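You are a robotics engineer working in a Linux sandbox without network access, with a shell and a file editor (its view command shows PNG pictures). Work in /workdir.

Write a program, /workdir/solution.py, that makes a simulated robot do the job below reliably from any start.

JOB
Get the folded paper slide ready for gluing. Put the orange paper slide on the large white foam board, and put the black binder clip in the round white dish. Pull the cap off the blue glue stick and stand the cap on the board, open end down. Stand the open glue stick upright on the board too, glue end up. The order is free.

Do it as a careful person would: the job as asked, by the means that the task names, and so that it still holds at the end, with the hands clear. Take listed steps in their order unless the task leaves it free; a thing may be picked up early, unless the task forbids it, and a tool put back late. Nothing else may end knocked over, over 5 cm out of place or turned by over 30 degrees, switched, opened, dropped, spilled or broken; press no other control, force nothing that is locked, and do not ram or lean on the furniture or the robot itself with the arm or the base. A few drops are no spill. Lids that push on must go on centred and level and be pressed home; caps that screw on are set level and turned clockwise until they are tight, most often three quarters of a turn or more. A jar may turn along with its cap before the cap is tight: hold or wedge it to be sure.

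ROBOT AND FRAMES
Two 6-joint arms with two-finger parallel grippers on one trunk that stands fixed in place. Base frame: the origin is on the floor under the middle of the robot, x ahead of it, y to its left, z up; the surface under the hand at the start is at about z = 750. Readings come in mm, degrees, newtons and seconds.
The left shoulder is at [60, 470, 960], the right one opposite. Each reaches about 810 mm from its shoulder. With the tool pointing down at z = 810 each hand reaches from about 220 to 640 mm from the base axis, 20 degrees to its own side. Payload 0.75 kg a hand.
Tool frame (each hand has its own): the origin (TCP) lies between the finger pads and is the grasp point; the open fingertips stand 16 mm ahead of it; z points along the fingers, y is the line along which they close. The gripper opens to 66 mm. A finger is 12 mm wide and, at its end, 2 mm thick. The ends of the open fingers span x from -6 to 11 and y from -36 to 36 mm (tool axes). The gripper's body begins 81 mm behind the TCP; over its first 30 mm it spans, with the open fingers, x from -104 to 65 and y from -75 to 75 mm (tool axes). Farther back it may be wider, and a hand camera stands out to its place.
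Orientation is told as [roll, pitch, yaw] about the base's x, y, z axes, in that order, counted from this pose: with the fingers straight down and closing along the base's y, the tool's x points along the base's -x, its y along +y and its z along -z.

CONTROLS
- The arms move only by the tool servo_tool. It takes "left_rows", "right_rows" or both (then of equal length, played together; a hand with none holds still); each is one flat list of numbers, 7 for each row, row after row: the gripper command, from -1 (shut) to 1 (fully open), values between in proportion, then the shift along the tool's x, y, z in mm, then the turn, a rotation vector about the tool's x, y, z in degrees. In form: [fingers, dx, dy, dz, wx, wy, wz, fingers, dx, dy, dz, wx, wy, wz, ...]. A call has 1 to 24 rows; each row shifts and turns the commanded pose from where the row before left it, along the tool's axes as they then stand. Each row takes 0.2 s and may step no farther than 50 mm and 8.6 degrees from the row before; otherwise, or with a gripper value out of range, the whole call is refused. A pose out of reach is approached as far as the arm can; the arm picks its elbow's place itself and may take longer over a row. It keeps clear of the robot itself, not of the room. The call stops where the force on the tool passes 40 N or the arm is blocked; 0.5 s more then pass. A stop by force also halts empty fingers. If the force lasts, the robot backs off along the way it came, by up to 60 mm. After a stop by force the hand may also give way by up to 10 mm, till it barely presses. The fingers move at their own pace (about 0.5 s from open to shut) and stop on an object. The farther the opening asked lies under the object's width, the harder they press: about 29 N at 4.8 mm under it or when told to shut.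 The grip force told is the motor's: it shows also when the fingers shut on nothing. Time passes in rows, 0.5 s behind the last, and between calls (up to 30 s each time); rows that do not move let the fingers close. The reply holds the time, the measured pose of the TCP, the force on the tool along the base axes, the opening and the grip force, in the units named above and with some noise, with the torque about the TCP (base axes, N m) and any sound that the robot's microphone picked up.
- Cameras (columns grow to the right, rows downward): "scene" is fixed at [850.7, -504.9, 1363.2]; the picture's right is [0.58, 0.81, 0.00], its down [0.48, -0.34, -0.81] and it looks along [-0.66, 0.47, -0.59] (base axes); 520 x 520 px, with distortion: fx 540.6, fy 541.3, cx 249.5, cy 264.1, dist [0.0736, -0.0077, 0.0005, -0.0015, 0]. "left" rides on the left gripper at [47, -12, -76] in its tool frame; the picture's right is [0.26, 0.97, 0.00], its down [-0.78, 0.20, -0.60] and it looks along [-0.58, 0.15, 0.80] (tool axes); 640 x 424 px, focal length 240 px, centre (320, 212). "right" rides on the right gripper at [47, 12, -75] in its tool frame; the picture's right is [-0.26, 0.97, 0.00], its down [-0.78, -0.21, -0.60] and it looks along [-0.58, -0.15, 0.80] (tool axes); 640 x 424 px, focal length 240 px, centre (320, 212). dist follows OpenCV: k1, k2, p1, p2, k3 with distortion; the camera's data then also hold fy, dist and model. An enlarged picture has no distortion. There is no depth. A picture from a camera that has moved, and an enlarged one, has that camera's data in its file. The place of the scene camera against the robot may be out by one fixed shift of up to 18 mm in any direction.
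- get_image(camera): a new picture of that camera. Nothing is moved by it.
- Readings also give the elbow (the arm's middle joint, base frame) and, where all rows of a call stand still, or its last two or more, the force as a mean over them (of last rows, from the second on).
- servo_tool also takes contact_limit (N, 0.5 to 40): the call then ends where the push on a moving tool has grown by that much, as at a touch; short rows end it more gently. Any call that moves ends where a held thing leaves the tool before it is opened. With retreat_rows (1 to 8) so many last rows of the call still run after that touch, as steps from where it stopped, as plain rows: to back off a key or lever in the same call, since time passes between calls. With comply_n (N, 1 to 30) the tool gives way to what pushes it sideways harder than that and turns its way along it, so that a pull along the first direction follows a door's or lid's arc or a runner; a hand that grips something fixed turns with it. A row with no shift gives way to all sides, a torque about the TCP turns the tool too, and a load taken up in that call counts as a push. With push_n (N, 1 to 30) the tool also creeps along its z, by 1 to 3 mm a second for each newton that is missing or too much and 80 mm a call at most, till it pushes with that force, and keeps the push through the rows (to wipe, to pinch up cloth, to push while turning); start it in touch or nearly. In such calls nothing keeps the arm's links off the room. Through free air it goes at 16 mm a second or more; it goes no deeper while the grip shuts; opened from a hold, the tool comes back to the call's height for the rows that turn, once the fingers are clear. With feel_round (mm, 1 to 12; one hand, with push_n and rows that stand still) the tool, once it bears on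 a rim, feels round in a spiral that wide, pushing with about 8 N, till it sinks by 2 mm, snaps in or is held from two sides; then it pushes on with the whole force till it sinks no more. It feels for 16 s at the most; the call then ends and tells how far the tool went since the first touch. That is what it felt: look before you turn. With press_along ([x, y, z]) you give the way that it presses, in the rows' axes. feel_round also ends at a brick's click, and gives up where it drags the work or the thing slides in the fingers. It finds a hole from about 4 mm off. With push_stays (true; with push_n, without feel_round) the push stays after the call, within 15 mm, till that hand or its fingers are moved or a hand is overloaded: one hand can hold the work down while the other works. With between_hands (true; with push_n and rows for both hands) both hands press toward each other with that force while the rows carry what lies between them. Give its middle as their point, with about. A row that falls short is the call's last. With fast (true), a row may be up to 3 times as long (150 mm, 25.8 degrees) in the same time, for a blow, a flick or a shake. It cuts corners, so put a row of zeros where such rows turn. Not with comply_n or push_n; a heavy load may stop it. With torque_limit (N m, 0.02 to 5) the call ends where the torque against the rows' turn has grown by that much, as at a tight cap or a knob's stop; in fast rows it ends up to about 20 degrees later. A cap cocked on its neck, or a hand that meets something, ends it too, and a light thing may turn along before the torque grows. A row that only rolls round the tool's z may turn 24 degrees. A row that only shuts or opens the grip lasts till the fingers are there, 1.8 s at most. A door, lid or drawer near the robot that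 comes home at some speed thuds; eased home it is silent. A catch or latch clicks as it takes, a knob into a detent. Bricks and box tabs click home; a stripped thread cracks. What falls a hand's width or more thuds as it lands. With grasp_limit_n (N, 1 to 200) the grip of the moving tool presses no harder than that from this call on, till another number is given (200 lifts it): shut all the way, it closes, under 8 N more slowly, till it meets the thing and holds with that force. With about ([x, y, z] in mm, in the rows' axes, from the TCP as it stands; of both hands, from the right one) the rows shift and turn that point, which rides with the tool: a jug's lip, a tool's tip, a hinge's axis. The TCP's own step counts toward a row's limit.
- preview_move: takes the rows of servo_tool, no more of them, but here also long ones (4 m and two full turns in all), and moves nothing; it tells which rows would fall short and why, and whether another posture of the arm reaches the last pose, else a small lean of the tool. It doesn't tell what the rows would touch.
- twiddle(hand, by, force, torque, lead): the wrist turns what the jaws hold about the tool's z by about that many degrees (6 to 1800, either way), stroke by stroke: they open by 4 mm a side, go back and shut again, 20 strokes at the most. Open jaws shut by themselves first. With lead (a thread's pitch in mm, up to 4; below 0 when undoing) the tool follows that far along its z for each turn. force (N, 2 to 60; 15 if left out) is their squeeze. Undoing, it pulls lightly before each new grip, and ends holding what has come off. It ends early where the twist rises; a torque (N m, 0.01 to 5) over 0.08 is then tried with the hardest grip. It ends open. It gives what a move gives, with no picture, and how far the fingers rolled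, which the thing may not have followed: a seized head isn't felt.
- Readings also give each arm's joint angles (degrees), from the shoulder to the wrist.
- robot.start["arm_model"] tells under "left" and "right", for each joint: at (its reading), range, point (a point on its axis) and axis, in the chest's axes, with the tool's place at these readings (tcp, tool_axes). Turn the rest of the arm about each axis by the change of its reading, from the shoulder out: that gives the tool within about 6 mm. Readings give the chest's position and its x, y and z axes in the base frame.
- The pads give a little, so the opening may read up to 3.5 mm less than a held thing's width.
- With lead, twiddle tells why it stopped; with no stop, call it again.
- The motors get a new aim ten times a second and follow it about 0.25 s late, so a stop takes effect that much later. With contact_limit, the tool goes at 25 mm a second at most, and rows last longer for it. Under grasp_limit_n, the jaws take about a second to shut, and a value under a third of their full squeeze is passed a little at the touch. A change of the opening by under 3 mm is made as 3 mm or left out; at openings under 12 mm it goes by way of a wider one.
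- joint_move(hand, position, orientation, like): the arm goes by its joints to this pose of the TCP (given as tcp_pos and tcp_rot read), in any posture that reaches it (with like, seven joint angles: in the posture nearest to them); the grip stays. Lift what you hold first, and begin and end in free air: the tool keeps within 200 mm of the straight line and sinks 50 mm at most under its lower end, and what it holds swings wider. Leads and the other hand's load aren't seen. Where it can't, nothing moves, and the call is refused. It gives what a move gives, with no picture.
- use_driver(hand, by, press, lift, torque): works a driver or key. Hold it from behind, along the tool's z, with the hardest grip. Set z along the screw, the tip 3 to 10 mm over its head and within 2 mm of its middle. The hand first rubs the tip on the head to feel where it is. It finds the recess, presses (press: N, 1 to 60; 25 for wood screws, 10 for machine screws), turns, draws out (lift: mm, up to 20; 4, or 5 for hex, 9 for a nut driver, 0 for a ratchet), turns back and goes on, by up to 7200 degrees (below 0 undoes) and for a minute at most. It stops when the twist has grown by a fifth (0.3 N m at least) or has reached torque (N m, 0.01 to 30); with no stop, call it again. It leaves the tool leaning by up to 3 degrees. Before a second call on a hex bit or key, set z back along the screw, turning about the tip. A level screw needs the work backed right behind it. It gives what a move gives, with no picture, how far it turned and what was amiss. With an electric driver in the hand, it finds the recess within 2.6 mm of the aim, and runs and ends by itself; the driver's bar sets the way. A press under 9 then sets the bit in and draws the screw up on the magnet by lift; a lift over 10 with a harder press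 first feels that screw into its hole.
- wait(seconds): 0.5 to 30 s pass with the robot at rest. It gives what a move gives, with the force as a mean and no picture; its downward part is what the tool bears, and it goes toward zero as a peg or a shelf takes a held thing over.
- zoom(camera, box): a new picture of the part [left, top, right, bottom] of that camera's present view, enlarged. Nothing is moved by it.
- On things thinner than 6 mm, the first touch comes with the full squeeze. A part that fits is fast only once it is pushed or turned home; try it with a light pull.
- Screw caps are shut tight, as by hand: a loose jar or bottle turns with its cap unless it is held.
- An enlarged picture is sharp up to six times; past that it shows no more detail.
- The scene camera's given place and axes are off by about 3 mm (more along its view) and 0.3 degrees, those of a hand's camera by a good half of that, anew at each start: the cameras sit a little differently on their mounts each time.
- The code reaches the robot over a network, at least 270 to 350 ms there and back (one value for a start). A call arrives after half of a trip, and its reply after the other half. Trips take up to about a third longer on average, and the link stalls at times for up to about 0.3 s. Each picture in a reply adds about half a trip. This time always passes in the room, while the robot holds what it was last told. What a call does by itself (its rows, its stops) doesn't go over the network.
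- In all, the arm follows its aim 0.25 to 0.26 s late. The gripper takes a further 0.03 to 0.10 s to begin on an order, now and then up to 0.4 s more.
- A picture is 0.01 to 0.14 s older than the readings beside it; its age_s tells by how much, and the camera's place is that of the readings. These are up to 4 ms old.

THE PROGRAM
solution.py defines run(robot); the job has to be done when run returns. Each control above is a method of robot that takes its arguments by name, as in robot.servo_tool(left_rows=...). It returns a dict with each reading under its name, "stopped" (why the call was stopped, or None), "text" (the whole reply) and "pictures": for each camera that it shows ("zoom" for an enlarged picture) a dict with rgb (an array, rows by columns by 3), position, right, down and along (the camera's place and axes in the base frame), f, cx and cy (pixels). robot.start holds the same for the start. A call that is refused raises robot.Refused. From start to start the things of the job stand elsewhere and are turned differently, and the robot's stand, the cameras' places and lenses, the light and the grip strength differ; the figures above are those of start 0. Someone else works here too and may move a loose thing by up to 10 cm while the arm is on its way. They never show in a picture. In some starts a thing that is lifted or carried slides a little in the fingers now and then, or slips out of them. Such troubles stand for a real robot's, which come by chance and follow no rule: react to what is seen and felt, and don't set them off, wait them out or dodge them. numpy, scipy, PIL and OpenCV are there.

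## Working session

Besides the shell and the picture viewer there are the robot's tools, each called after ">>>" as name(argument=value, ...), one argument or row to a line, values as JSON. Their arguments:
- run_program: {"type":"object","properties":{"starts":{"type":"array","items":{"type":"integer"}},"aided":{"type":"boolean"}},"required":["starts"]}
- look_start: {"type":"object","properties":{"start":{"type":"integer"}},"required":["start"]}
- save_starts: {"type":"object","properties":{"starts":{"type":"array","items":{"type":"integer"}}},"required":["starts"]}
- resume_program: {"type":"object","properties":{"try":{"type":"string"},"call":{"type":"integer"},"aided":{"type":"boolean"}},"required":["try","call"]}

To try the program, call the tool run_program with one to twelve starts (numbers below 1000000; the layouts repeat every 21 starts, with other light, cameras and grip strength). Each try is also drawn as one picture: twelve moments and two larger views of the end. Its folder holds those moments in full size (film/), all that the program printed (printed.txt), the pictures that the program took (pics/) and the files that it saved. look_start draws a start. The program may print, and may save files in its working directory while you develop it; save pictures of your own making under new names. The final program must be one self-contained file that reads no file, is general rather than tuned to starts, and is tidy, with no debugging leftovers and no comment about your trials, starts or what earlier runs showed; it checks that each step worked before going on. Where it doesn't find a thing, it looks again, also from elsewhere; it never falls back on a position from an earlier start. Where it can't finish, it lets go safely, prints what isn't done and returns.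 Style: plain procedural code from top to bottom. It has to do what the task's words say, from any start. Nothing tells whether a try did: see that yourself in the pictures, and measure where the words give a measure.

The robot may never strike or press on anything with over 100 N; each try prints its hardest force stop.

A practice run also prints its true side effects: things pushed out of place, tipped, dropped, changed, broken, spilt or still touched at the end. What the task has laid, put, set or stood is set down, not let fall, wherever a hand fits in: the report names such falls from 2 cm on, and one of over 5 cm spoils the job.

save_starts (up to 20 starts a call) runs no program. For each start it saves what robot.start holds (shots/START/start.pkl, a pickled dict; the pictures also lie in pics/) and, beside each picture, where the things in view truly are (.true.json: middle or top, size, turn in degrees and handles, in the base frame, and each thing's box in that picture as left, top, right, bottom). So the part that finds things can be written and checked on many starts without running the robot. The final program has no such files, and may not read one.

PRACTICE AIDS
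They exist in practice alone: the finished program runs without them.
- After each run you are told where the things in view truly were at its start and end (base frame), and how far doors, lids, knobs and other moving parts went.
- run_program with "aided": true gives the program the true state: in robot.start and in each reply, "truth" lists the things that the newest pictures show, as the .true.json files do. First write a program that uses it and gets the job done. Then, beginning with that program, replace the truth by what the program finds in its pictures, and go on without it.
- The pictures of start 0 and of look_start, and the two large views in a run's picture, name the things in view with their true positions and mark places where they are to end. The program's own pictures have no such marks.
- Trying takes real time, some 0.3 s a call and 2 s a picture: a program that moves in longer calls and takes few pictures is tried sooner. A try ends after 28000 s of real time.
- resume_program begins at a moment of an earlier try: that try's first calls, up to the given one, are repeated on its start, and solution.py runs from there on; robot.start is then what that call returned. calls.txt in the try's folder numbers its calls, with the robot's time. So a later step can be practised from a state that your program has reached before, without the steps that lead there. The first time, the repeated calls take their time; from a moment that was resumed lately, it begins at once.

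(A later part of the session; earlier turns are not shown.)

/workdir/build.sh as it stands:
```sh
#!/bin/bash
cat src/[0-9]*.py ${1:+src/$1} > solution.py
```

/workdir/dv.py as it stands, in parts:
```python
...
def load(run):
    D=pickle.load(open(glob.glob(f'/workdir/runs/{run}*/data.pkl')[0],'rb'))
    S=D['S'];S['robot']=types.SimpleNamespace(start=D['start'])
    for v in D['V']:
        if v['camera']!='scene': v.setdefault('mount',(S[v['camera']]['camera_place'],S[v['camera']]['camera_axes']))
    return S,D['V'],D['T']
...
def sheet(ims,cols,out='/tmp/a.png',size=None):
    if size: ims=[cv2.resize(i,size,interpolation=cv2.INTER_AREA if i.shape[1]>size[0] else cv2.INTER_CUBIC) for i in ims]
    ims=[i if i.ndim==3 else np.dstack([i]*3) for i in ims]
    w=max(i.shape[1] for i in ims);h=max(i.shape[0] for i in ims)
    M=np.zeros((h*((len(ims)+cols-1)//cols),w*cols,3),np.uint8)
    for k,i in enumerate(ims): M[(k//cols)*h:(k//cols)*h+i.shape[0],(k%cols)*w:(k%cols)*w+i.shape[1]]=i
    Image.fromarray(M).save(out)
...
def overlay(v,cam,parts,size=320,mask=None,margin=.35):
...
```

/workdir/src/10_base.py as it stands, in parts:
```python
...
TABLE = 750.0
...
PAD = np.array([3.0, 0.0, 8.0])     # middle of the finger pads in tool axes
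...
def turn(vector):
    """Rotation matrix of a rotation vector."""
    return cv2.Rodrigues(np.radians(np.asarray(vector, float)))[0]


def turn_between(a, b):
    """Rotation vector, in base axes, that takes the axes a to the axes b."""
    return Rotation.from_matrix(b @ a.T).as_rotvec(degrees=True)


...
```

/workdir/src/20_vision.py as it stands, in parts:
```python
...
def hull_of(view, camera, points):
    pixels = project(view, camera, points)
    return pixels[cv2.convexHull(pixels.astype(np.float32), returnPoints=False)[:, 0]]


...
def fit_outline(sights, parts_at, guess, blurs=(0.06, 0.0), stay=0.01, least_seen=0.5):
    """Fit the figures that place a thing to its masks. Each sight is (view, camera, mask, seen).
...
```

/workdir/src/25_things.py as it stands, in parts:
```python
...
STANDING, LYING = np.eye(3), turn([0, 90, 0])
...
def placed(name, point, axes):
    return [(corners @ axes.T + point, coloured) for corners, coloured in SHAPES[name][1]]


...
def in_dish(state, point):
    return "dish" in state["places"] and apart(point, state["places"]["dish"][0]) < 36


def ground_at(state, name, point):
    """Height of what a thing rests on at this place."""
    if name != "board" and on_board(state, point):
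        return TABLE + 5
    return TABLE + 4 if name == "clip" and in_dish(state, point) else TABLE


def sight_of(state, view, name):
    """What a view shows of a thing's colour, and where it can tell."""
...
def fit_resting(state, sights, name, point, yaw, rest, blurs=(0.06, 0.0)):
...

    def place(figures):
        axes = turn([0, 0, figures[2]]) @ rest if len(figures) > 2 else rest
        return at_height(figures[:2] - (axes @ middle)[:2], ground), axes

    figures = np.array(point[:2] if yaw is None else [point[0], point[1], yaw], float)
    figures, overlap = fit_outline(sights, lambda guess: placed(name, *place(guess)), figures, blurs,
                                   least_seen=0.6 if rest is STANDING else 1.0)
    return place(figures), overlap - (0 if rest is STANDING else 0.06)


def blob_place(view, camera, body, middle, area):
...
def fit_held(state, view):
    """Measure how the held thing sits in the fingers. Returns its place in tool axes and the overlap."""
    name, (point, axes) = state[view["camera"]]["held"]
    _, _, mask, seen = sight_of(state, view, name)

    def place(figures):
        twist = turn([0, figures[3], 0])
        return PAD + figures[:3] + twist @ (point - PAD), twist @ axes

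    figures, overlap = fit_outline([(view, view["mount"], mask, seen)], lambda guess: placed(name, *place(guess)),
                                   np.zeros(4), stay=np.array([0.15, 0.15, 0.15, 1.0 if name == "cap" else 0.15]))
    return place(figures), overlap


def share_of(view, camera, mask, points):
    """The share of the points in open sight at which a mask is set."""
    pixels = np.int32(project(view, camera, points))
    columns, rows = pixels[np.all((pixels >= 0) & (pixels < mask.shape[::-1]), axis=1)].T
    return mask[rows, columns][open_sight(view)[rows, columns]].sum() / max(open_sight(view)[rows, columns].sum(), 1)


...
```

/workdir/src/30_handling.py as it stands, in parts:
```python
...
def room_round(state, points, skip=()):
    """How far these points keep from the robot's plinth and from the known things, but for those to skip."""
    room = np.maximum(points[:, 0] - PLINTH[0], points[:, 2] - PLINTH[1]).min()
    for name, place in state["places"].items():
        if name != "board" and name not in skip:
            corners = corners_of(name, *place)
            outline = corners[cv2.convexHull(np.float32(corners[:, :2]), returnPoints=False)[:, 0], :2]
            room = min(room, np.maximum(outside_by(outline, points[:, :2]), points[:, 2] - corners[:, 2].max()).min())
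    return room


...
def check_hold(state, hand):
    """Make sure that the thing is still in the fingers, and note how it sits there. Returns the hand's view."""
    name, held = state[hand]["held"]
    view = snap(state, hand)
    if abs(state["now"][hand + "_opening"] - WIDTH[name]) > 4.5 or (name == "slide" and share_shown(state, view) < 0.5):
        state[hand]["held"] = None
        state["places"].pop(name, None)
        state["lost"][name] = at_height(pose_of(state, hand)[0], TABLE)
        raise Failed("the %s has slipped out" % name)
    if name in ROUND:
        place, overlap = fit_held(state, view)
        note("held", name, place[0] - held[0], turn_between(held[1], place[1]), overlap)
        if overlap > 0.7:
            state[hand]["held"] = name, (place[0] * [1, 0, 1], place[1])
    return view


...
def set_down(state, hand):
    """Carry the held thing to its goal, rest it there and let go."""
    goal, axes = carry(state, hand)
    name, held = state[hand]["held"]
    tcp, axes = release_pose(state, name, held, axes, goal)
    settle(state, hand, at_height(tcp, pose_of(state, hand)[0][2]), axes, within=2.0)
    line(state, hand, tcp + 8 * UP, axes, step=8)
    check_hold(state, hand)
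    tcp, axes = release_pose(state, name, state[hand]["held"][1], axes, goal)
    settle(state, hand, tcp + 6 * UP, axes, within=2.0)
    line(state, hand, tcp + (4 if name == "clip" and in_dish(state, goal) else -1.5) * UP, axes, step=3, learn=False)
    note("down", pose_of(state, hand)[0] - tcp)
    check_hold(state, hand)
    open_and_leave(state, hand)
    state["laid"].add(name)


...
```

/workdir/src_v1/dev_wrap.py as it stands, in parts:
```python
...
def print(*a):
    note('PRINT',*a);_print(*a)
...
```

View /workdir/runs/012_start0/film.png

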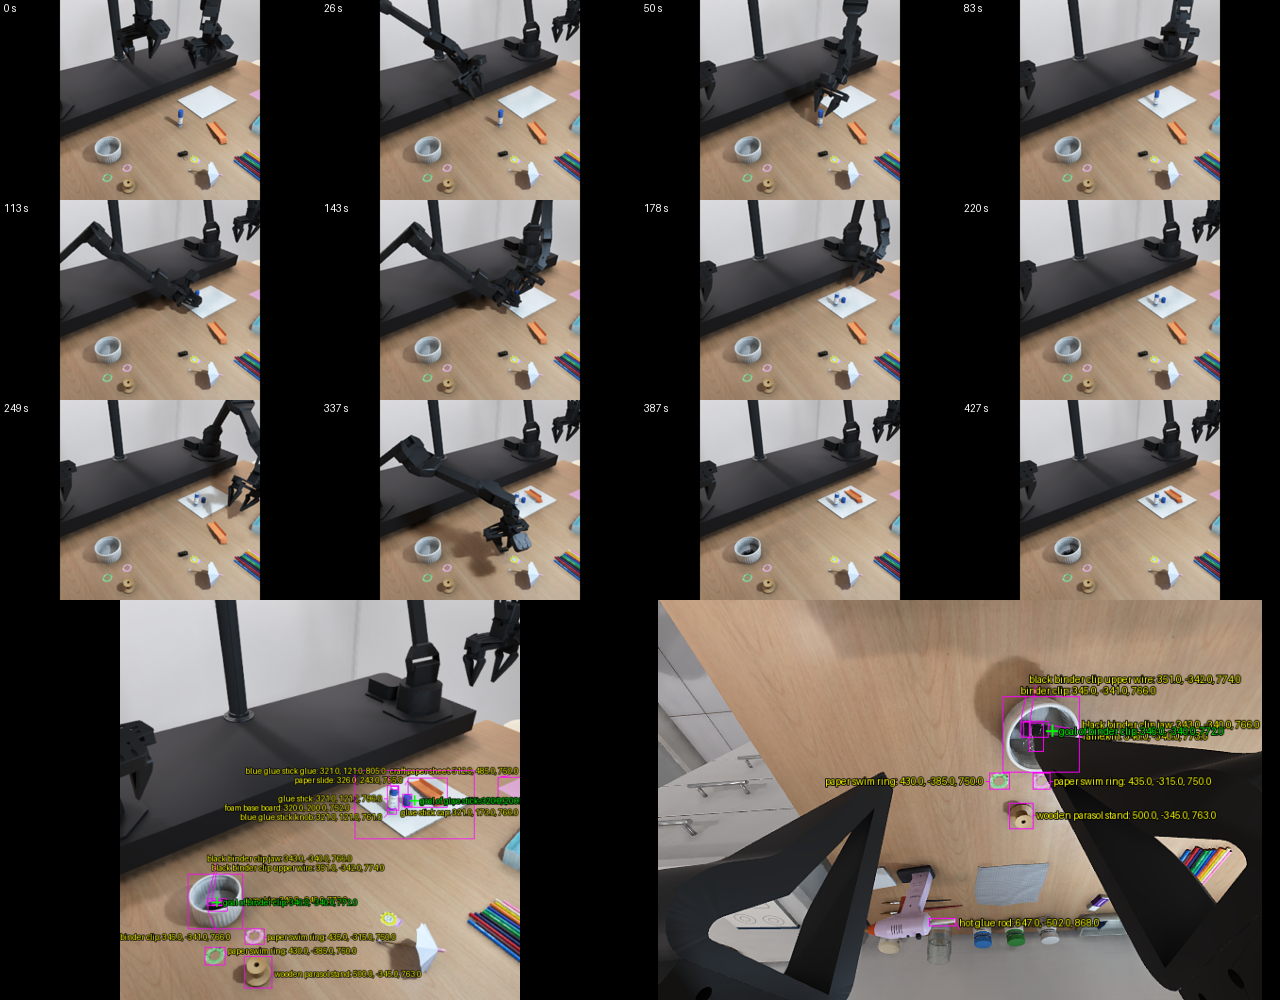

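```bash
cd /workdir && cat > /tmp/t.py <<'EOF'
exec(open('dv.py').read())
note=lambda *a:print(*a)
S,V,T=load('012_start0');ims=[]
for i in (18,19,20,21,22):
    v=V[i];S['calibration']=v['cal'];S['places']=v['places'];S[v['camera']]['held']=v['held']
    p,o=fit_held(S,v);_,_,m,seen=sight_of(S,v,'cap')
    v2=dict(v);v2['rgb']=v['rgb'].copy();v2['rgb'][~seen]//=2
    ims.append(overlay(v2,v['mount'],placed('cap',*p),256,m,1.2));print(i,v['held'][1][0],p[0])
for i in (25,26,27,30,57):
    v=V[i];S['calibration']=v['cal'];S['places']=v['places']
    _,cam,m,seen=sight_of(S,v,'open stick')
    v2=dict(v);v2['rgb']=v['rgb'].copy();v2['rgb'][~seen]//=2
    ims.append(overlay(v2,cam,placed('open stick',np.array([323,119.5,755.]),STANDING),256,m,1.2))
sheet(ims,5)
EOF
python /tmp/t.py
```

```text
18 [13.61 -0.   18.61] [14.91 -0.06 16.45]
19 [14.91 -0.   16.45] [11.56  0.97 24.58]
20 [11.56  0.   24.58] [11.15  1.01 25.28]
21 [11.56  0.   24.58] [12.58  0.92 23.08]
22 [12.58  0.   23.08] [10.04  2.56 33.66]
```

View /tmp/a.png

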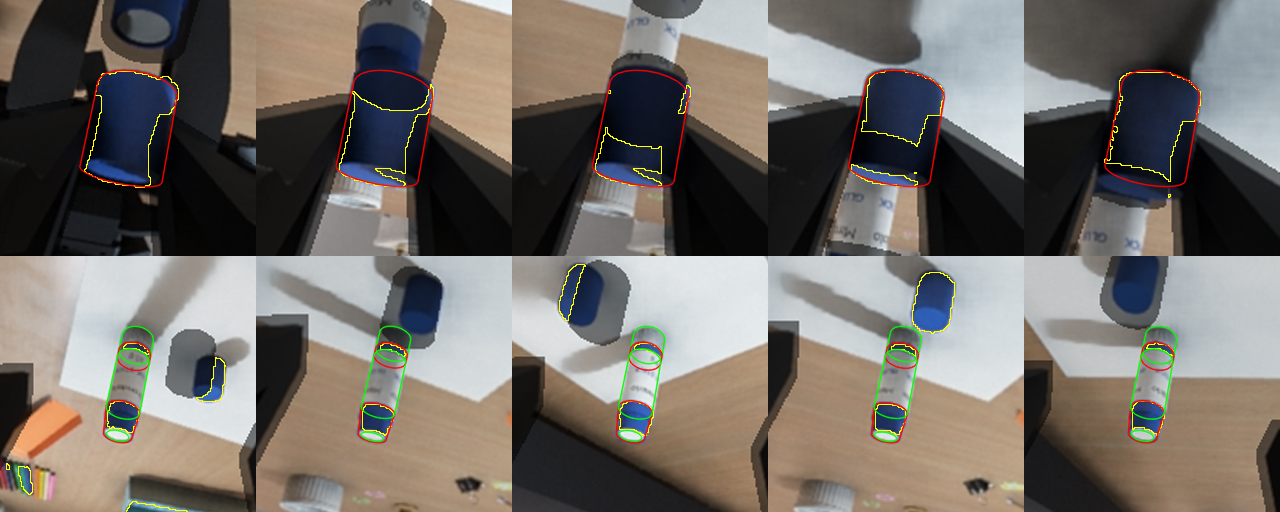

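```bash
cd /workdir && cat > /tmp/t.py <<'EOF'
exec(open('dv.py').read())
note=lambda *a:print(*a)
S,V,T=load('012_start0');ims=[]
h0=V[18]['held']
for i in (18,19,20,21,22):
    v=V[i];S['calibration']=v['cal'];S['places']=v['places'];S[v['camera']]['held']=v['held']
    p,o=fit_held(S,v)
    im=cv2.resize(v['rgb'][130:260,260:390],None,fx=2.4,fy=2.4,interpolation=cv2.INTER_CUBIC)
    im=np.uint8(255*(im/255.)**.6)
    for pl,c in ((h0[1],(0,255,0)),(p,(255,0,0))):
        cv2.polylines(im,[np.int32((hull_of(v,v['mount'],placed('cap',*pl)[0][0])-[260,130]+.5)*2.4)],True,c,1,cv2.LINE_AA)
    ims.append(im);print(v['opening'])
sheet(ims,5)
EOF
python /tmp/t.py
```

```text
19.9
19.9
19.9
19.9
19.9
```

View /tmp/a.png

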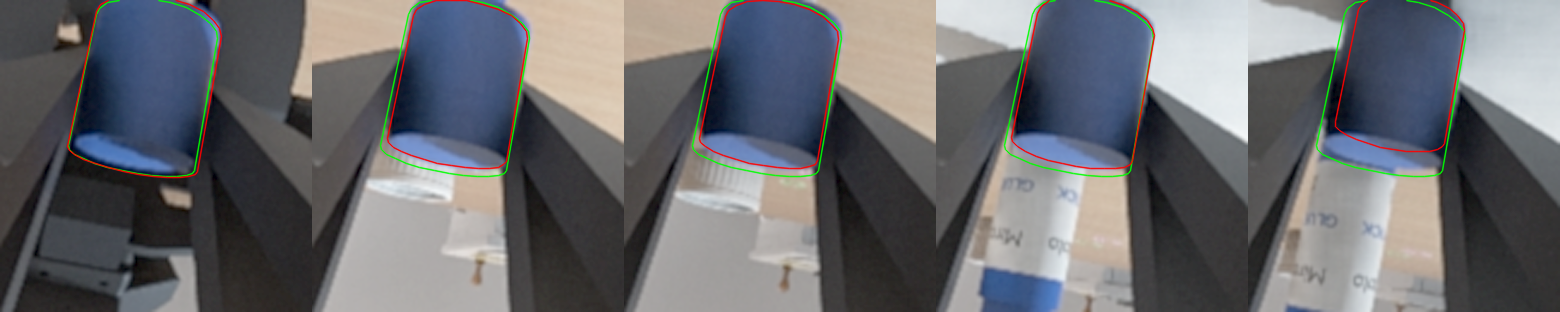

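```bash
cd /workdir && ls runs/012_start0; ls runs/012_start0/pics | wc -l; sed -n 1,40p runs/012_start0/calls.txt | cut -c1-150; python - <<'EOF'
p='src/25_things.py'
s=open(p).read()
old=s[s.index('    def place(figures):\n        twist'):s.index('def share_of(')]
new='''    def place(figures):
        along, aside, twist = figures[0] * axes[:, 2], [0, figures[1], 0], turn([0, figures[2], 0])
        return PAD + aside + twist @ (point + along - PAD), twist @ axes

    figures, overlap = fit_outline([(view, view["mount"], mask, seen)], lambda guess: placed(name, *place(guess)),
                                   np.zeros(3), stay=np.array([0.15, 0.15, 1.0 if name == "cap" else 0.15]))
    return place(figures * [1, 0, 1]), overlap


'''
s=s.replace(old,new)
s=s.replace('"""Measure how the held thing sits in the fingers. Returns its place in tool axes and the overlap."""','"""Measure how far a held round thing has slid or swung in the fingers. Returns its place in tool axes and the overlap."""')
open(p,'w').write(s)
p='src/30_handling.py'
s=open(p).read()
s=s.replace('name, (place[0] * [1, 0, 1], place[1])','name, place')
s=s.replace('(4 if name == "clip" and in_dish(state, goal) else -1.5)','(1.5 if name == "clip" and in_dish(state, goal) else -1.5)')
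open(p,'w').write(s)
p='src/25_things.py'
s=open(p).read()
s=s.replace('return TABLE + 4 if name == "clip"','return TABLE + 8 if name == "clip"')
open(p,'w').write(s)
EOF
cat > /tmp/t.py <<'EOF'
exec(open('dv.py').read())
note=lambda *a:print(*a)
for run,ii in (('012_start0',(7,8,9,10)),('012_start0',(18,19,20,21,22)),('011_start0',(15,16,17,18))):
  S,V,T=load(run);h=V[ii[0]]['held']
  for i in ii:
    v=V[i];S['calibration']=v['cal'];S['places']=v['places'];S[v['camera']]['held']=h
    p,o=fit_held(S,v);print(i,p[0]-h[1][0],turn_between(h[1][1],p[1]),round(o,2))
EOF
python /tmp/t.py
```

```text
calls.txt
data.pkl
film
film.png
log.txt
pics
printed.txt
solution.py
156
1 0.2 s zoom
2 0.8 s zoom
3 1.3 s zoom
4 1.9 s zoom
5 2.4 s zoom
6 3.0 s zoom
7 6.6 s servo_tool
8 6.9 s get_image
9 11.0 s servo_tool
10 11.3 s get_image
11 12.6 s get_image
12 17.6 s servo_tool
13 17.9 s get_image
14 21.6 s servo_tool
15 26.2 s servo_tool
16 27.5 s servo_tool
17 27.8 s get_image
18 33.6 s servo_tool
19 37.6 s servo_tool
20 39.0 s servo_tool
21 40.3 s servo_tool
22 41.5 s servo_tool
23 41.8 s get_image
24 44.8 s servo_tool
25 45.1 s get_image
26 47.4 s servo_tool
27 49.2 s servo_tool
28 50.4 s servo_tool
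29 51.6 s servo_tool
30 52.9 s servo_tool
31 54.5 s servo_tool
32 56.8 s servo_tool
33 57.1 s get_image
34 61.2 s servo_tool
35 61.6 s get_image
36 63.1 s servo_tool
37 63.4 s get_image
38 64.8 s servo_tool
39 66.5 s servo_tool
40 67.0 s get_image
7 [0.36 0.   0.43] [ 0.   -0.03 -0.  ] 0.92
8 [0.41 0.   0.52] [-0.   -0.06  0.  ] 0.95
9 [0.39 0.   0.53] [ 0.   -0.07 -0.  ] 0.94
10 [0.43 0.   0.49] [-0.   -0.03 -0.  ] 0.95
18 [0.07 0.   0.46] [-0. -1. -0.] 0.96
19 [0.93 0.   1.37] [ 0.   -1.07  0.  ] 0.93
20 [0.91 0.   1.37] [-0.   -1.13 -0.  ] 0.5
21 [0.84 0.   0.37] [-0.   1.2 -0. ] 0.92
22 [0.33 0.   0.81] [-0.   -1.22  0.  ] 0.93
15 [-0.14  0.    0.34] [ 0.   -1.27 -0.  ] 0.96
16 [0.76 0.   0.72] [-0.    0.11  0.  ] 0.99
17 [ 0.77  0.   -0.05] [-0.    2.14 -0.  ] 0.52
18 [0.04 0.   0.43] [ 0.   -1.02 -0.  ] 0.97
```

```bash
cd /workdir && ./build.sh dev_wrap.py && python -c "import solution"
```

```text
(no output)
```

>>> run_program(
  starts=[1,2,3,4,5,6],
)

```text
start 1: the program ran to its end; ended at 450 s after 251 calls; force stops 0; side effects: none; picture: runs/013_start1/film.png
truly, at the start (base frame, mm): paper slide middle [556.0, 13.0, 761.0], its own corners [[500.0, 58.0, 758.0], [485.0, 23.0, 758.0], [594.0, -18.0, 750.0], [605.0, 7.0, 750.0]], 75% lying open; foam base board top [370.0, 150.0, 755.0], turned -90.0 degrees; binder clip middle [580.0, -67.0, 758.0], turned 158.0 degrees; ramekin middle [344.0, -186.0, 773.0], turned 91.0 degrees; glue stick middle [430.0, -80.0, 791.0], turned -90.0 degrees; glue stick cap middle [430.0, -80.0, 822.0], turned -90.0 degrees; foam base board middle [370.0, 150.0, 752.0], turned -90.0 degrees; blue glue stick knob middle [430.0, -80.0, 756.0], turned to -0.0 degrees (shut 0.0,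 open 720.0); black binder clip upper wire middle [574.0, -65.0, 766.0], turned to -0.0 degrees (shut 0.0, open 160.0); black binder clip lower wire middle [569.0, -63.0, 751.0], turned to -0.0 degrees (shut 0.0, open 160.0); black binder clip jaw middle [582.0, -68.0, 758.0], turned to -0.0 degrees (shut 0.0, open 38.0); paper swim ring middle [593.0, -152.0, 750.0], its own corners [[582.0, -141.0, 750.0], [582.0, -163.0, 750.0], [604.0, -163.0, 750.0], [604.0, -141.0, 750.0]], 100% lying open; paper air bed middle [596.0, -148.0, 750.0], its own corners [[580.0, -143.0, 750.0], [586.0, -162.0, 750.0], [616.0, -151.0, 750.0], [610.0, -133.0, 750.0]], 100% lying open
truly, at the end (base frame, mm): paper slide middle [379.0, 203.0, 766.0], its own corners [[321.0, 244.0, 763.0], [308.0, 208.0, 763.0], [419.0, 174.0, 755.0], [428.0, 200.0, 755.0]], 74% lying open; foam base board top [371.0, 150.0, 755.0], turned -90.0 degrees; binder clip middle [609.0, -62.0, 759.0], turned 114.0 degrees; ramekin middle [344.0, -186.0, 773.0], turned 91.0 degrees; glue stick middle [376.0, 73.0, 796.0], turned -69.0 degrees; paper swim ring middle [480.0, -435.0, 750.0], its own corners [[469.0, -424.0, 750.0], [469.0, -446.0, 750.0], [491.0, -446.0, 750.0], [491.0, -424.0, 750.0]], 100% lying open; paper swim ring middle [485.0, -365.0, 750.0], its own corners [[474.0, -354.0, 750.0], [474.0, -376.0, 750.0], [496.0, -376.0, 750.0], [496.0, -354.0, 750.0]], 100% lying open; wooden parasol stand middle [550.0, -395.0, 763.0], turned -90.0 degrees; craft paper sheet middle [562.0, 435.0, 750.0], its own corners [[461.0, 514.0, 750.0], [453.0, 367.0, 750.0], [663.0, 355.0, 750.0], [671.0, 503.0, 750.0]], 100% lying open; foam base board middle [371.0, 150.0, 752.0], turned -90.0 degrees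; glue stick cap middle [373.0, 121.0, 766.0], turned -69.0 degrees; craft paper sheet middle [565.0, 605.0, 750.0], its own corners [[458.0, 675.0, 751.0], [463.0, 527.0, 750.0], [673.0, 535.0, 750.0], [667.0, 682.0, 750.0]], 100% lying open; blue glue stick glue middle [376.0, 73.0, 805.0], slid to -0.0 (shut 0.0, open 8.0); blue glue stick knob middle [376.0, 73.0, 761.0], turned to -0.0 degrees (shut 0.0, open 720.0)
truly, parts that move: blue glue stick knob turns from 0 (shut) to 720 (open) degrees: -0 at the start, -0 to -0 on the way, -0 at the end; black binder clip upper wire turns from 0 (shut) to 160 (open) degrees: -0 at the start, -0 to 23.2 on the way, 23.2 at the end; black binder clip lower wire turns from 0 (shut) to 160 (open) degrees: -0 at the start, -0 to 7 on the way, 7 at the end; black binder clip jaw turns from 0 (shut) to 38 (open) degrees: -0 at the start, -0 to -0 on the way, -0 at the end; blue glue stick glue slides from 0 (shut) to 8 (open) mm: -0 at the start, -0 to -0 on the way, -0 at the end
the fingers did not close on the clip
no hand can get at the clip
no hand can get at the clip
no hand can get at the clip
no hand can get at the clip
no hand can get at the clip
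no hand can get at the clip
no hand can get at the clip
not done: putting the clip in the dish

start 2: the program ran to its end; ended at 978 s after 474 calls; force stops 0; side effects: none; picture: runs/013_start2/film.png
truly, at the start (base frame, mm): paper slide middle [506.0, 63.0, 761.0], its own corners [[450.0, 108.0, 758.0], [435.0, 73.0, 758.0], [544.0, 32.0, 750.0], [555.0, 57.0, 750.0]], 75% lying open; foam base board top [320.0, 200.0, 755.0], turned -90.0 degrees; binder clip middle [499.0, -121.0, 758.0], turned -96.0 degrees; ramekin middle [275.0, -128.0, 773.0], turned 122.0 degrees; glue stick middle [380.0, -30.0, 791.0], turned -90.0 degrees; glue stick cap middle [380.0, -30.0, 822.0], turned -90.0 degrees; blue glue stick knob middle [380.0, -30.0, 756.0], turned to -0.0 degrees (shut 0.0, open 720.0); black binder clip upper wire middle [498.0, -128.0, 766.0], turned to -0.0 degrees (shut 0.0, open 160.0); black binder clip jaw middle [499.0, -119.0, 758.0], turned to -0.0 degrees (shut 0.0, open 38.0); black binder clip lower wire middle [498.0, -133.0, 751.0], turned to -0.0 degrees (shut 0.0, open 160.0); paper swim ring middle [543.0, -102.0, 750.0], its own corners [[532.0, -91.0, 750.0], [532.0, -113.0, 750.0], [554.0, -113.0, 750.0], [554.0, -91.0, 750.0]], 100% lying open; paper air bed middle [546.0, -98.0, 750.0], its own corners [[530.0, -93.0, 750.0], [536.0, -112.0, 750.0], [566.0, -101.0, 750.0], [560.0, -83.0, 750.0]], 100% lying open; paper swim ring middle [435.0, -315.0, 750.0], its own corners [[424.0, -304.0, 750.0], [424.0, -326.0, 750.0], [446.0, -326.0, 750.0], [446.0, -304.0, 750.0]], 100% lying open; foam base board middle [320.0, 200.0, 752.0], turned -90.0 degrees; paper parasol middle [612.0, -126.0, 774.0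], turned -75.0 degrees; paper swim ring middle [430.0, -385.0, 750.0], its own corners [[419.0, -374.0, 750.0], [419.0, -396.0, 750.0], [441.0, -396.0, 750.0], [441.0, -374.0, 750.0]], 100% lying open
truly, at the end (base frame, mm): paper slide middle [332.0, 249.0, 766.0], its own corners [[275.0, 292.0, 763.0], [260.0, 256.0, 763.0], [370.0, 218.0, 755.0], [381.0, 244.0, 755.0]], 74% lying open; foam base board top [321.0, 199.0, 755.0], turned -90.0 degrees; binder clip middle [275.0, -128.0, 766.0], turned -96.0 degrees; ramekin middle [275.0, -128.0, 773.0], turned 122.0 degrees; glue stick middle [316.0, 120.0, 796.0], turned -91.0 degrees; paper swim ring middle [430.0, -385.0, 750.0], its own corners [[419.0, -374.0, 750.0], [419.0, -396.0, 750.0], [441.0, -396.0, 750.0], [441.0, -374.0, 750.0]], 100% lying open; paper swim ring middle [435.0, -315.0, 750.0], its own corners [[424.0, -304.0, 750.0], [424.0, -326.0, 750.0], [446.0, -326.0, 750.0], [446.0, -304.0, 750.0]], 100% lying open; craft paper sheet middle [512.0, 485.0, 750.0], its own corners [[411.0, 564.0, 750.0], [403.0, 417.0, 750.0], [613.0, 405.0, 750.0], [621.0, 553.0, 750.0]], 100% lying open; wooden parasol stand middle [500.0, -345.0, 763.0], turned -90.0 degrees; foam base board middle [321.0, 199.0, 752.0], turned -90.0 degrees; glue stick cap middle [323.0, 168.0, 766.0], turned -91.0 degrees; blue glue stick glue middle [316.0, 120.0, 805.0], slid to 0.0 (shut 0.0, open 8.0); black binder clip upper wire middle [275.0, -135.0, 774.0], turned to -0.0 degrees (shut 0.0, open 160.0); black binder clip jaw middle [276.0, -126.0, 766.0], turned to -0.0 degrees (shut 0.0, open 38.0); blue glue stick knob middle [316.0, 120.0, 761.0], turned to 0.1 degrees (shut 0.0, open 720.0); hot glue rod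 middle [647.0, -502.0, 868.0], slid to 0.0 (shut 0.0, open 45.0)
truly, parts that move: blue glue stick knob turns from 0 (shut) to 720 (open) degrees: -0 at the start, -0 to 0.1 on the way, 0.1 at the end; black binder clip upper wire turns from 0 (shut) to 160 (open) degrees: -0 at the start, -0 to -0 on the way, -0 at the end; black binder clip jaw turns from 0 (shut) to 38 (open) degrees: -0 at the start, -0 to -0 on the way, -0 at the end; black binder clip lower wire turns from 0 (shut) to 160 (open) degrees: -0 at the start, -0 to 0.1 on the way, -0 at the end; hot glue rod slides from 0 (shut) to 45 (open) mm: 0 at the start, 0 to 0 on the way, 0 at the end; glue gun switch slides from 0 (shut) to 8 (open) mm: 0 at the start, 0 to 0 on the way, 0 at the end; glue gun trigger slides from 0 (shut) to 10 (open) mm: -0 at the start, -0 to -0 on the way, -0 at the end; blue glue stick glue slides from 0 (shut) to 8 (open) mm: 0 at the start, 0 to 0 on the way, 0 at the end
the clip is not to be found
the clip is not to be found
the clip is not to be found
the clip is not to be found
the clip is not to be found
the clip is not to be found
the clip is not to be found
not done: putting the clip in the dish

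start 3: the program ran to its end; ended at 1017 s after 508 calls; force stops 0; side effects: none; picture: runs/013_start3/film.png
truly, at the start (base frame, mm): paper slide middle [506.0, 113.0, 761.0], its own corners [[450.0, 158.0, 758.0], [435.0, 123.0, 758.0], [544.0, 82.0, 750.0], [555.0, 107.0, 750.0]], 75% lying open; foam base board top [320.0, 250.0, 755.0], turned -90.0 degrees; binder clip middle [504.0, 51.0, 758.0], turned 115.0 degrees; ramekin middle [426.0, -148.0, 773.0], turned 105.0 degrees; glue stick middle [380.0, 20.0, 791.0], turned -90.0 degrees; glue stick cap middle [380.0, 20.0, 822.0], turned -90.0 degrees; foam base board middle [320.0, 250.0, 752.0], turned -90.0 degrees; blue glue stick knob middle [380.0, 20.0, 756.0], turned to -0.0 degrees (shut 0.0, open 720.0); paper pool middle [619.0, 335.0, 767.0], turned -80.0 degrees; black binder clip upper wire middle [501.0, 57.0, 766.0], turned to -0.0 degrees (shut 0.0, open 160.0); black binder clip lower wire middle [499.0, 62.0, 751.0], turned to -0.0 degrees (shut 0.0, open 160.0); black binder clip jaw middle [505.0, 49.0, 758.0], turned to -0.0 degrees (shut 0.0, open 38.0); craft paper sheet middle [512.0, 535.0, 750.0], its own corners [[411.0, 614.0, 750.0], [403.0, 467.0, 750.0], [613.0, 455.0, 750.0], [621.0, 603.0, 750.0]], 100% lying open; paper swim ring middle [543.0, -52.0, 750.0], its own corners [[532.0, -41.0, 750.0], [532.0, -63.0, 750.0], [554.0, -63.0, 750.0], [554.0, -41.0, 750.0]], 100% lying open; coloured pencil middle [711.0, 151.0, 753.0], turned 3.0 degrees; paper air bed middle [546.0, -48.0, 750.0], its own corners [[530.0, -43.0, 750.0], [536.0, -62.0, 750.0], [566.0, -51.0, 750.0], [560.0, -33.0, 750.0]], 100% lying open
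truly, at the end (base frame, mm): paper slide middle [329.0, 298.0, 766.0], its own corners [[272.0, 340.0, 763.0], [258.0, 304.0, 763.0], [368.0, 268.0, 755.0], [378.0, 294.0, 755.0]], 74% lying open; foam base board top [321.0, 250.0, 755.0], turned -90.0 degrees; binder clip middle [426.0, -157.0, 766.0], turned 114.0 degrees; ramekin middle [425.0, -149.0, 773.0], turned 105.0 degrees; glue stick middle [325.0, 169.0, 796.0], turned -90.0 degrees; paper swim ring middle [430.0, -335.0, 750.0], its own corners [[419.0, -324.0, 750.0], [419.0, -346.0, 750.0], [441.0, -346.0, 750.0], [441.0, -324.0, 750.0]], 100% lying open; foam base board middle [321.0, 250.0, 752.0], turned -90.0 degrees; glue stick cap middle [323.0, 218.0, 766.0], turned -89.0 degrees; blue glue stick glue middle [325.0, 169.0, 805.0], slid to 0.0 (shut 0.0, open 8.0); paper swim ring middle [435.0, -265.0, 750.0], its own corners [[424.0, -254.0, 750.0], [424.0, -276.0, 750.0], [446.0, -276.0, 750.0], [446.0, -254.0, 750.0]], 100% lying open; craft paper sheet middle [512.0, 535.0, 750.0], its own corners [[411.0, 614.0, 750.0], [403.0, 467.0, 750.0], [613.0, 455.0, 750.0], [621.0, 603.0, 750.0]], 100% lying open; wooden parasol stand middle [500.0, -295.0, 763.0], turned -90.0 degrees; blue glue stick knob middle [325.0, 169.0, 761.0], turned to 0.0 degrees (shut 0.0, open 720.0); hot glue rod middle [647.0, -452.0, 868.0], slid to 0.0 (shut 0.0, open 45.0); glue gun switch middle [653.0, -491.0, 889.0], slid to 0.0 (shut 0.0, open 8.0); black binder clip jaw middle [427.0, -159.0, 766.0], turned to -0.0 degrees (shut 0.0, open 38.0)
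truly, parts that move: blue glue stick knob turns from 0 (shut) to 720 (open) degrees: -0 at the start, -0 to 0.4 on the way, 0 at the end; black binder clip upper wire turns from 0 (shut) to 160 (open) degrees: -0 at the start, -0 to -0 on the way, -0 at the end; black binder clip lower wire turns from 0 (shut) to 160 (open) degrees: -0 at the start, -0 to 0.1 on the way, -0 at the end; black binder clip jaw turns from 0 (shut) to 38 (open) degrees: -0 at the start, -0 to -0 on the way, -0 at the end; glue gun switch slides from 0 (shut) to 8 (open) mm: 0 at the start, 0 to 0 on the way, 0 at the end; hot glue rod slides from 0 (shut) to 45 (open) mm: 0 at the start, 0 to 0 on the way, 0 at the end; glue gun trigger slides from 0 (shut) to 10 (open) mm: -0 at the start, -0 to -0 on the way, -0 at the end; blue glue stick glue slides from 0 (shut) to 8 (open) mm: 0 at the start, 0 to 0 on the way, 0 at the end
the clip is not to be found
the clip is not to be found
the clip is not to be found
the clip is not to be found
the clip is not to be found
the clip is not to be found
not done: putting the clip in the dish

start 4: the program ran to its end; ended at 431 s after 239 calls; force stops 0; side effects: none; picture: runs/013_start4/film.png
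truly, at the start (base frame, mm): paper slide middle [506.0, 63.0, 761.0], its own corners [[450.0, 108.0, 758.0], [435.0, 73.0, 758.0], [544.0, 32.0, 750.0], [555.0, 57.0, 750.0]], 75% lying open; foam base board top [320.0, 200.0, 755.0], turned -90.0 degrees; binder clip middle [498.0, -108.0, 758.0], turned 118.0 degrees; ramekin middle [250.0, -193.0, 773.0], turned 51.0 degrees; glue stick middle [380.0, -30.0, 791.0], turned -90.0 degrees; glue stick cap middle [380.0, -30.0, 822.0], turned -90.0 degrees; blue glue stick knob middle [380.0, -30.0, 756.0], turned to -0.0 degrees (shut 0.0, open 720.0); black binder clip upper wire middle [495.0, -102.0, 766.0], turned to -0.0 degrees (shut 0.0, open 160.0); foam base board middle [320.0, 200.0, 752.0], turned -90.0 degrees; black binder clip jaw middle [499.0, -110.0, 758.0], turned to -0.0 degrees (shut 0.0, open 38.0); black binder clip lower wire middle [492.0, -97.0, 751.0], turned to -0.0 degrees (shut 0.0, open 160.0); paper swim ring middle [435.0, -315.0, 750.0], its own corners [[424.0, -304.0, 750.0], [424.0, -326.0, 750.0], [446.0, -326.0, 750.0], [446.0, -304.0, 750.0]], 100% lying open; paper swim ring middle [543.0, -102.0, 750.0], its own corners [[532.0, -91.0, 750.0], [532.0, -113.0, 750.0], [554.0, -113.0, 750.0], [554.0, -91.0, 750.0]], 100% lying open; paper air bed middle [546.0, -98.0, 750.0], its own corners [[530.0, -93.0, 750.0], [536.0, -112.0, 750.0], [566.0, -101.0, 750.0], [560.0, -83.0, 750.0]], 100% lying open; wooden parasol stand middle [500.0, -345.0, 763.0], turned -90.0 degrees; paper swim ring middle [430.0, -385.0, 750.0], its own corners [[419.0, -374.0, 750.0], [419.0, -396.0, 750.0], [441.0, -396.0, 750.0], [441.0, -374.0, 750.0]], 100% lying open
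truly, at the end (base frame, mm): paper slide middle [328.0, 254.0, 766.0], its own corners [[269.0, 295.0, 763.0], [256.0, 259.0, 763.0], [368.0, 225.0, 755.0], [377.0, 252.0, 755.0]], 73% lying open; foam base board top [320.0, 200.0, 755.0], turned -90.0 degrees; binder clip middle [251.0, -197.0, 766.0], turned 117.0 degrees; ramekin middle [250.0, -193.0, 773.0], turned 51.0 degrees; glue stick middle [319.0, 127.0, 796.0], turned -90.0 degrees; paper swim ring middle [430.0, -385.0, 750.0], its own corners [[419.0, -374.0, 750.0], [419.0, -396.0, 750.0], [441.0, -396.0, 750.0], [441.0, -374.0, 750.0]], 100% lying open; paper swim ring middle [435.0, -315.0, 750.0], its own corners [[424.0, -304.0, 750.0], [424.0, -326.0, 750.0], [446.0, -326.0, 750.0], [446.0, -304.0, 750.0]], 100% lying open; black binder clip jaw middle [252.0, -199.0, 766.0], turned to -0.0 degrees (shut 0.0, open 38.0); black binder clip upper wire middle [248.0, -191.0, 774.0], turned to 0.0 degrees (shut 0.0, open 160.0); craft paper sheet middle [512.0, 485.0, 750.0], its own corners [[411.0, 564.0, 750.0], [403.0, 417.0, 750.0], [613.0, 406.0, 750.0], [621.0, 553.0, 750.0]], 100% lying open; foam base board middle [320.0, 200.0, 752.0], turned -90.0 degrees; wooden parasol stand middle [500.0, -345.0, 763.0], turned -90.0 degrees; glue stick cap middle [319.0, 173.0, 766.0], turned -91.0 degrees; black binder clip lower wire middle [245.0, -186.0, 759.0], turned to -0.0 degrees (shut 0.0, open 160.0); blue glue stick glue middle [319.0, 127.0, 805.0], slid to -0.0 (shut 0.0, open 8.0); blue glue stick knob middle [319.0, 127.0, 761.0], turned to 0.0 degrees (shut 0.0, open 720.0)
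truly, parts that move: blue glue stick knob turns from 0 (shut) to 720 (open) degrees: -0 at the start, -0 to 0.3 on the way, 0 at the end; black binder clip upper wire turns from 0 (shut) to 160 (open) degrees: -0 at the start, -0 to -0 on the way, 0 at the end; black binder clip jaw turns from 0 (shut) to 38 (open) degrees: -0 at the start, -0 to -0 on the way, -0 at the end; black binder clip lower wire turns from 0 (shut) to 160 (open) degrees: -0 at the start, -0 to 0.1 on the way, -0 at the end; hot glue rod slides from 0 (shut) to 45 (open) mm: 0 at the start, 0 to 0 on the way, 0 at the end; glue gun switch slides from 0 (shut) to 8 (open) mm: 0 at the start, 0 to 0 on the way, 0 at the end; glue gun trigger slides from 0 (shut) to 10 (open) mm: -0 at the start, -0 to -0 on the way, -0 at the end; blue glue stick glue slides from 0 (shut) to 8 (open) mm: -0 at the start, -0 to -0 on the way, -0 at the end
all done

start 5: the program ran to its end; ended at 452 s after 269 calls; force stops 0; side effects: none; picture: runs/013_start5/film.png
truly, at the start (base frame, mm): paper slide middle [506.0, 113.0, 761.0], its own corners [[450.0, 158.0, 758.0], [435.0, 123.0, 758.0], [544.0, 82.0, 750.0], [555.0, 107.0, 750.0]], 75% lying open; foam base board top [320.0, 250.0, 755.0], turned -90.0 degrees; binder clip middle [539.0, 49.0, 758.0], turned 157.0 degrees; ramekin middle [364.0, -102.0, 773.0], turned -32.0 degrees; glue stick middle [380.0, 20.0, 791.0], turned -90.0 degrees; glue stick cap middle [380.0, 20.0, 822.0], turned -90.0 degrees; blue glue stick knob middle [380.0, 20.0, 756.0], turned to -0.0 degrees (shut 0.0, open 720.0); paper swim ring middle [435.0, -265.0, 750.0], its own corners [[424.0, -254.0, 750.0], [424.0, -276.0, 750.0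], [446.0, -276.0, 750.0], [446.0, -254.0, 750.0]], 100% lying open; paper swim ring middle [543.0, -52.0, 750.0], its own corners [[532.0, -41.0, 750.0], [532.0, -63.0, 750.0], [554.0, -63.0, 750.0], [554.0, -41.0, 750.0]], 100% lying open; paper air bed middle [546.0, -48.0, 750.0], its own corners [[530.0, -43.0, 750.0], [536.0, -62.0, 750.0], [566.0, -51.0, 750.0], [560.0, -33.0, 750.0]], 100% lying open; black binder clip upper wire middle [533.0, 52.0, 766.0], turned to -0.0 degrees (shut 0.0, open 160.0); black binder clip jaw middle [541.0, 48.0, 758.0], turned to -0.0 degrees (shut 0.0, open 38.0); black binder clip lower wire middle [528.0, 54.0, 751.0], turned to -0.0 degrees (shut 0.0, open 160.0); paper swim ring middle [430.0, -335.0, 750.0], its own corners [[419.0, -324.0, 750.0], [419.0, -346.0, 750.0], [441.0, -346.0, 750.0], [441.0, -324.0, 750.0]], 100% lying open; paper parasol middle [612.0, -76.0, 774.0], turned -75.0 degrees; foam base board middle [320.0, 250.0, 752.0], turned -90.0 degrees
truly, at the end (base frame, mm): paper slide middle [328.0, 302.0, 766.0], its own corners [[270.0, 343.0, 763.0], [257.0, 307.0, 763.0], [368.0, 273.0, 755.0], [378.0, 300.0, 755.0]], 73% lying open; foam base board top [316.0, 250.0, 755.0], turned -90.0 degrees; binder clip middle [370.0, -101.0, 766.0], turned 157.0 degrees; ramekin middle [365.0, -101.0, 773.0], turned -32.0 degrees; glue stick middle [318.0, 168.0, 796.0], turned -90.0 degrees; paper swim ring middle [430.0, -335.0, 750.0], its own corners [[419.0, -324.0, 750.0], [419.0, -346.0, 750.0], [441.0, -346.0, 750.0], [441.0, -324.0, 750.0]], 100% lying open; foam base board middle [316.0, 250.0, 752.0], turned -90.0 degrees; glue stick cap middle [320.0, 224.0, 766.0], turned -90.0 degrees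; blue glue stick glue middle [318.0, 168.0, 805.0], slid to 0.0 (shut 0.0, open 8.0); wooden parasol stand middle [500.0, -295.0, 763.0], turned -90.0 degrees; craft paper sheet middle [512.0, 535.0, 750.0], its own corners [[411.0, 614.0, 750.0], [403.0, 467.0, 750.0], [613.0, 456.0, 750.0], [621.0, 603.0, 750.0]], 100% lying open; blue glue stick knob middle [318.0, 168.0, 761.0], turned to 0.0 degrees (shut 0.0, open 720.0); hot glue rod middle [647.0, -452.0, 868.0], slid to 0.0 (shut 0.0, open 45.0); glue gun switch middle [653.0, -491.0, 889.0], slid to 0.0 (shut 0.0, open 8.0); black binder clip upper wire middle [364.0, -99.0, 774.0], turned to -0.0 degrees (shut 0.0, open 160.0); black binder clip jaw middle [372.0, -102.0, 766.0], turned to -0.0 degrees (shut 0.0, open 38.0)
truly, parts that move: blue glue stick knob turns from 0 (shut) to 720 (open) degrees: -0 at the start, -0 to 0.1 on the way, 0 at the end; black binder clip upper wire turns from 0 (shut) to 160 (open) degrees: -0 at the start, -0 to -0 on the way, -0 at the end; black binder clip jaw turns from 0 (shut) to 38 (open) degrees: -0 at the start, -0 to -0 on the way, -0 at the end; black binder clip lower wire turns from 0 (shut) to 160 (open) degrees: -0 at the start, -0 to 0.1 on the way, -0 at the end; glue gun switch slides from 0 (shut) to 8 (open) mm: 0 at the start, 0 to 0 on the way, 0 at the end; hot glue rod slides from 0 (shut) to 45 (open) mm: 0 at the start, 0 to 0 on the way, 0 at the end; glue gun trigger slides from 0 (shut) to 10 (open) mm: -0 at the start, -0 to -0 on the way, -0 at the end; blue glue stick glue slides from 0 (shut) to 8 (open) mm: 0 at the start, 0 to 0 on the way, 0 at the end
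all done

start 6: the program ran to its end; ended at 926 s after 463 calls; force stops 0; side effects: none; picture: runs/013_start6/film.png
truly, at the start (base frame, mm): paper slide middle [506.0, 113.0, 761.0], its own corners [[450.0, 158.0, 758.0], [435.0, 123.0, 758.0], [544.0, 82.0, 750.0], [555.0, 107.0, 750.0]], 75% lying open; foam base board top [320.0, 250.0, 755.0], turned -90.0 degrees; binder clip middle [519.0, 46.0, 758.0], turned -44.0 degrees; ramekin middle [405.0, -73.0, 773.0], turned -102.0 degrees; glue stick middle [380.0, 20.0, 791.0], turned -90.0 degrees; glue stick cap middle [380.0, 20.0, 822.0], turned -90.0 degrees; blue glue stick knob middle [380.0, 20.0, 756.0], turned to -0.0 degrees (shut 0.0, open 720.0); foam base board middle [320.0, 250.0, 752.0], turned -90.0 degrees; black binder clip upper wire middle [524.0, 41.0, 766.0], turned to -0.0 degrees (shut 0.0, open 160.0); black binder clip jaw middle [518.0, 47.0, 758.0], turned to -0.0 degrees (shut 0.0, open 38.0); paper swim ring middle [543.0, -52.0, 750.0], its own corners [[532.0, -41.0, 750.0], [532.0, -63.0, 750.0], [554.0, -63.0, 750.0], [554.0, -41.0, 750.0]], 100% lying open; paper air bed middle [546.0, -48.0, 750.0], its own corners [[530.0, -43.0, 750.0], [536.0, -62.0, 750.0], [566.0, -51.0, 750.0], [560.0, -33.0, 750.0]], 100% lying open; paper swim ring middle [435.0, -265.0, 750.0], its own corners [[424.0, -254.0, 750.0], [424.0, -276.0, 750.0], [446.0, -276.0, 750.0], [446.0, -254.0, 750.0]], 100% lying open
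truly, at the end (base frame, mm): paper slide middle [329.0, 301.0, 766.0], its own corners [[271.0, 342.0, 763.0], [258.0, 306.0, 763.0], [368.0, 271.0, 755.0], [378.0, 297.0, 755.0]], 74% lying open; foam base board top [320.0, 250.0, 755.0], turned -90.0 degrees; binder clip middle [352.0, -546.0, 753.0], turned -131.0 degrees; ramekin middle [439.0, -121.0, 773.0], turned -102.0 degrees; glue stick middle [319.0, 169.0, 796.0], turned -89.0 degrees; black binder clip lower wire middle [349.0, -550.0, 766.0], turned to -0.0 degrees (shut 0.0, open 160.0); black binder clip jaw middle [353.0, -545.0, 752.0], turned to -0.0 degrees (shut 0.0, open 38.0); foam base board middle [320.0, 250.0, 752.0], turned -90.0 degrees; glue stick cap middle [319.0, 223.0, 766.0], turned -89.0 degrees; paper swim ring middle [430.0, -335.0, 750.0], its own corners [[419.0, -324.0, 750.0], [419.0, -346.0, 750.0], [441.0, -346.0, 750.0], [441.0, -324.0, 750.0]], 100% lying open; blue glue stick glue middle [319.0, 169.0, 805.0], slid to -0.0 (shut 0.0, open 8.0); paper swim ring middle [435.0, -265.0, 750.0], its own corners [[424.0, -254.0, 750.0], [424.0, -276.0, 750.0], [446.0, -276.0, 750.0], [446.0, -254.0, 750.0]], 100% lying open; craft paper sheet middle [512.0, 535.0, 750.0], its own corners [[411.0, 614.0, 750.0], [403.0, 467.0, 750.0], [613.0, 456.0, 750.0], [621.0, 603.0, 750.0]], 100% lying open; blue glue stick knob middle [319.0, 169.0, 761.0], turned to 0.0 degrees (shut 0.0, open 720.0); wooden parasol stand middle [500.0, -295.0, 763.0], turned -90.0 degrees; hot glue rod middle [647.0, -452.0, 868.0], slid to 0.0 (shut 0.0, open 45.0)
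truly, parts that move: blue glue stick knob turns from 0 (shut) to 720 (open) degrees: -0 at the start, -0 to -0 on the way, 0 at the end; black binder clip upper wire turns from 0 (shut) to 160 (open) degrees: -0 at the start, -0 to -0 on the way, -0 at the end; black binder clip jaw turns from 0 (shut) to 38 (open) degrees: -0 at the start, -0 to -0 on the way, -0 at the end; black binder clip lower wire turns from 0 (shut) to 160 (open) degrees: -0 at the start, -0 to 0.5 on the way, -0 at the end; glue gun switch slides from 0 (shut) to 8 (open) mm: 0 at the start, 0 to 0 on the way, 0 at the end; hot glue rod slides from 0 (shut) to 45 (open) mm: 0 at the start, 0 to 0 on the way, 0 at the end; glue gun trigger slides from 0 (shut) to 10 (open) mm: -0 at the start, -0 to -0 on the way, -0 at the end; blue glue stick glue slides from 0 (shut) to 8 (open) mm: -0 at the start, -0 to -0 on the way, -0 at the end
the dish has been moved
the dish is not to be found
a move ended early: stopped in row 3 (right hand): the held thing left the tool; the commanded pose is now the measured one
the right hand could not finish a move
the clip is not to be found
the clip is not to be found
the clip is not to be found
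the clip is not to be found
the clip is not to be found
the clip is not to be found
not done: putting the clip in the dish
```

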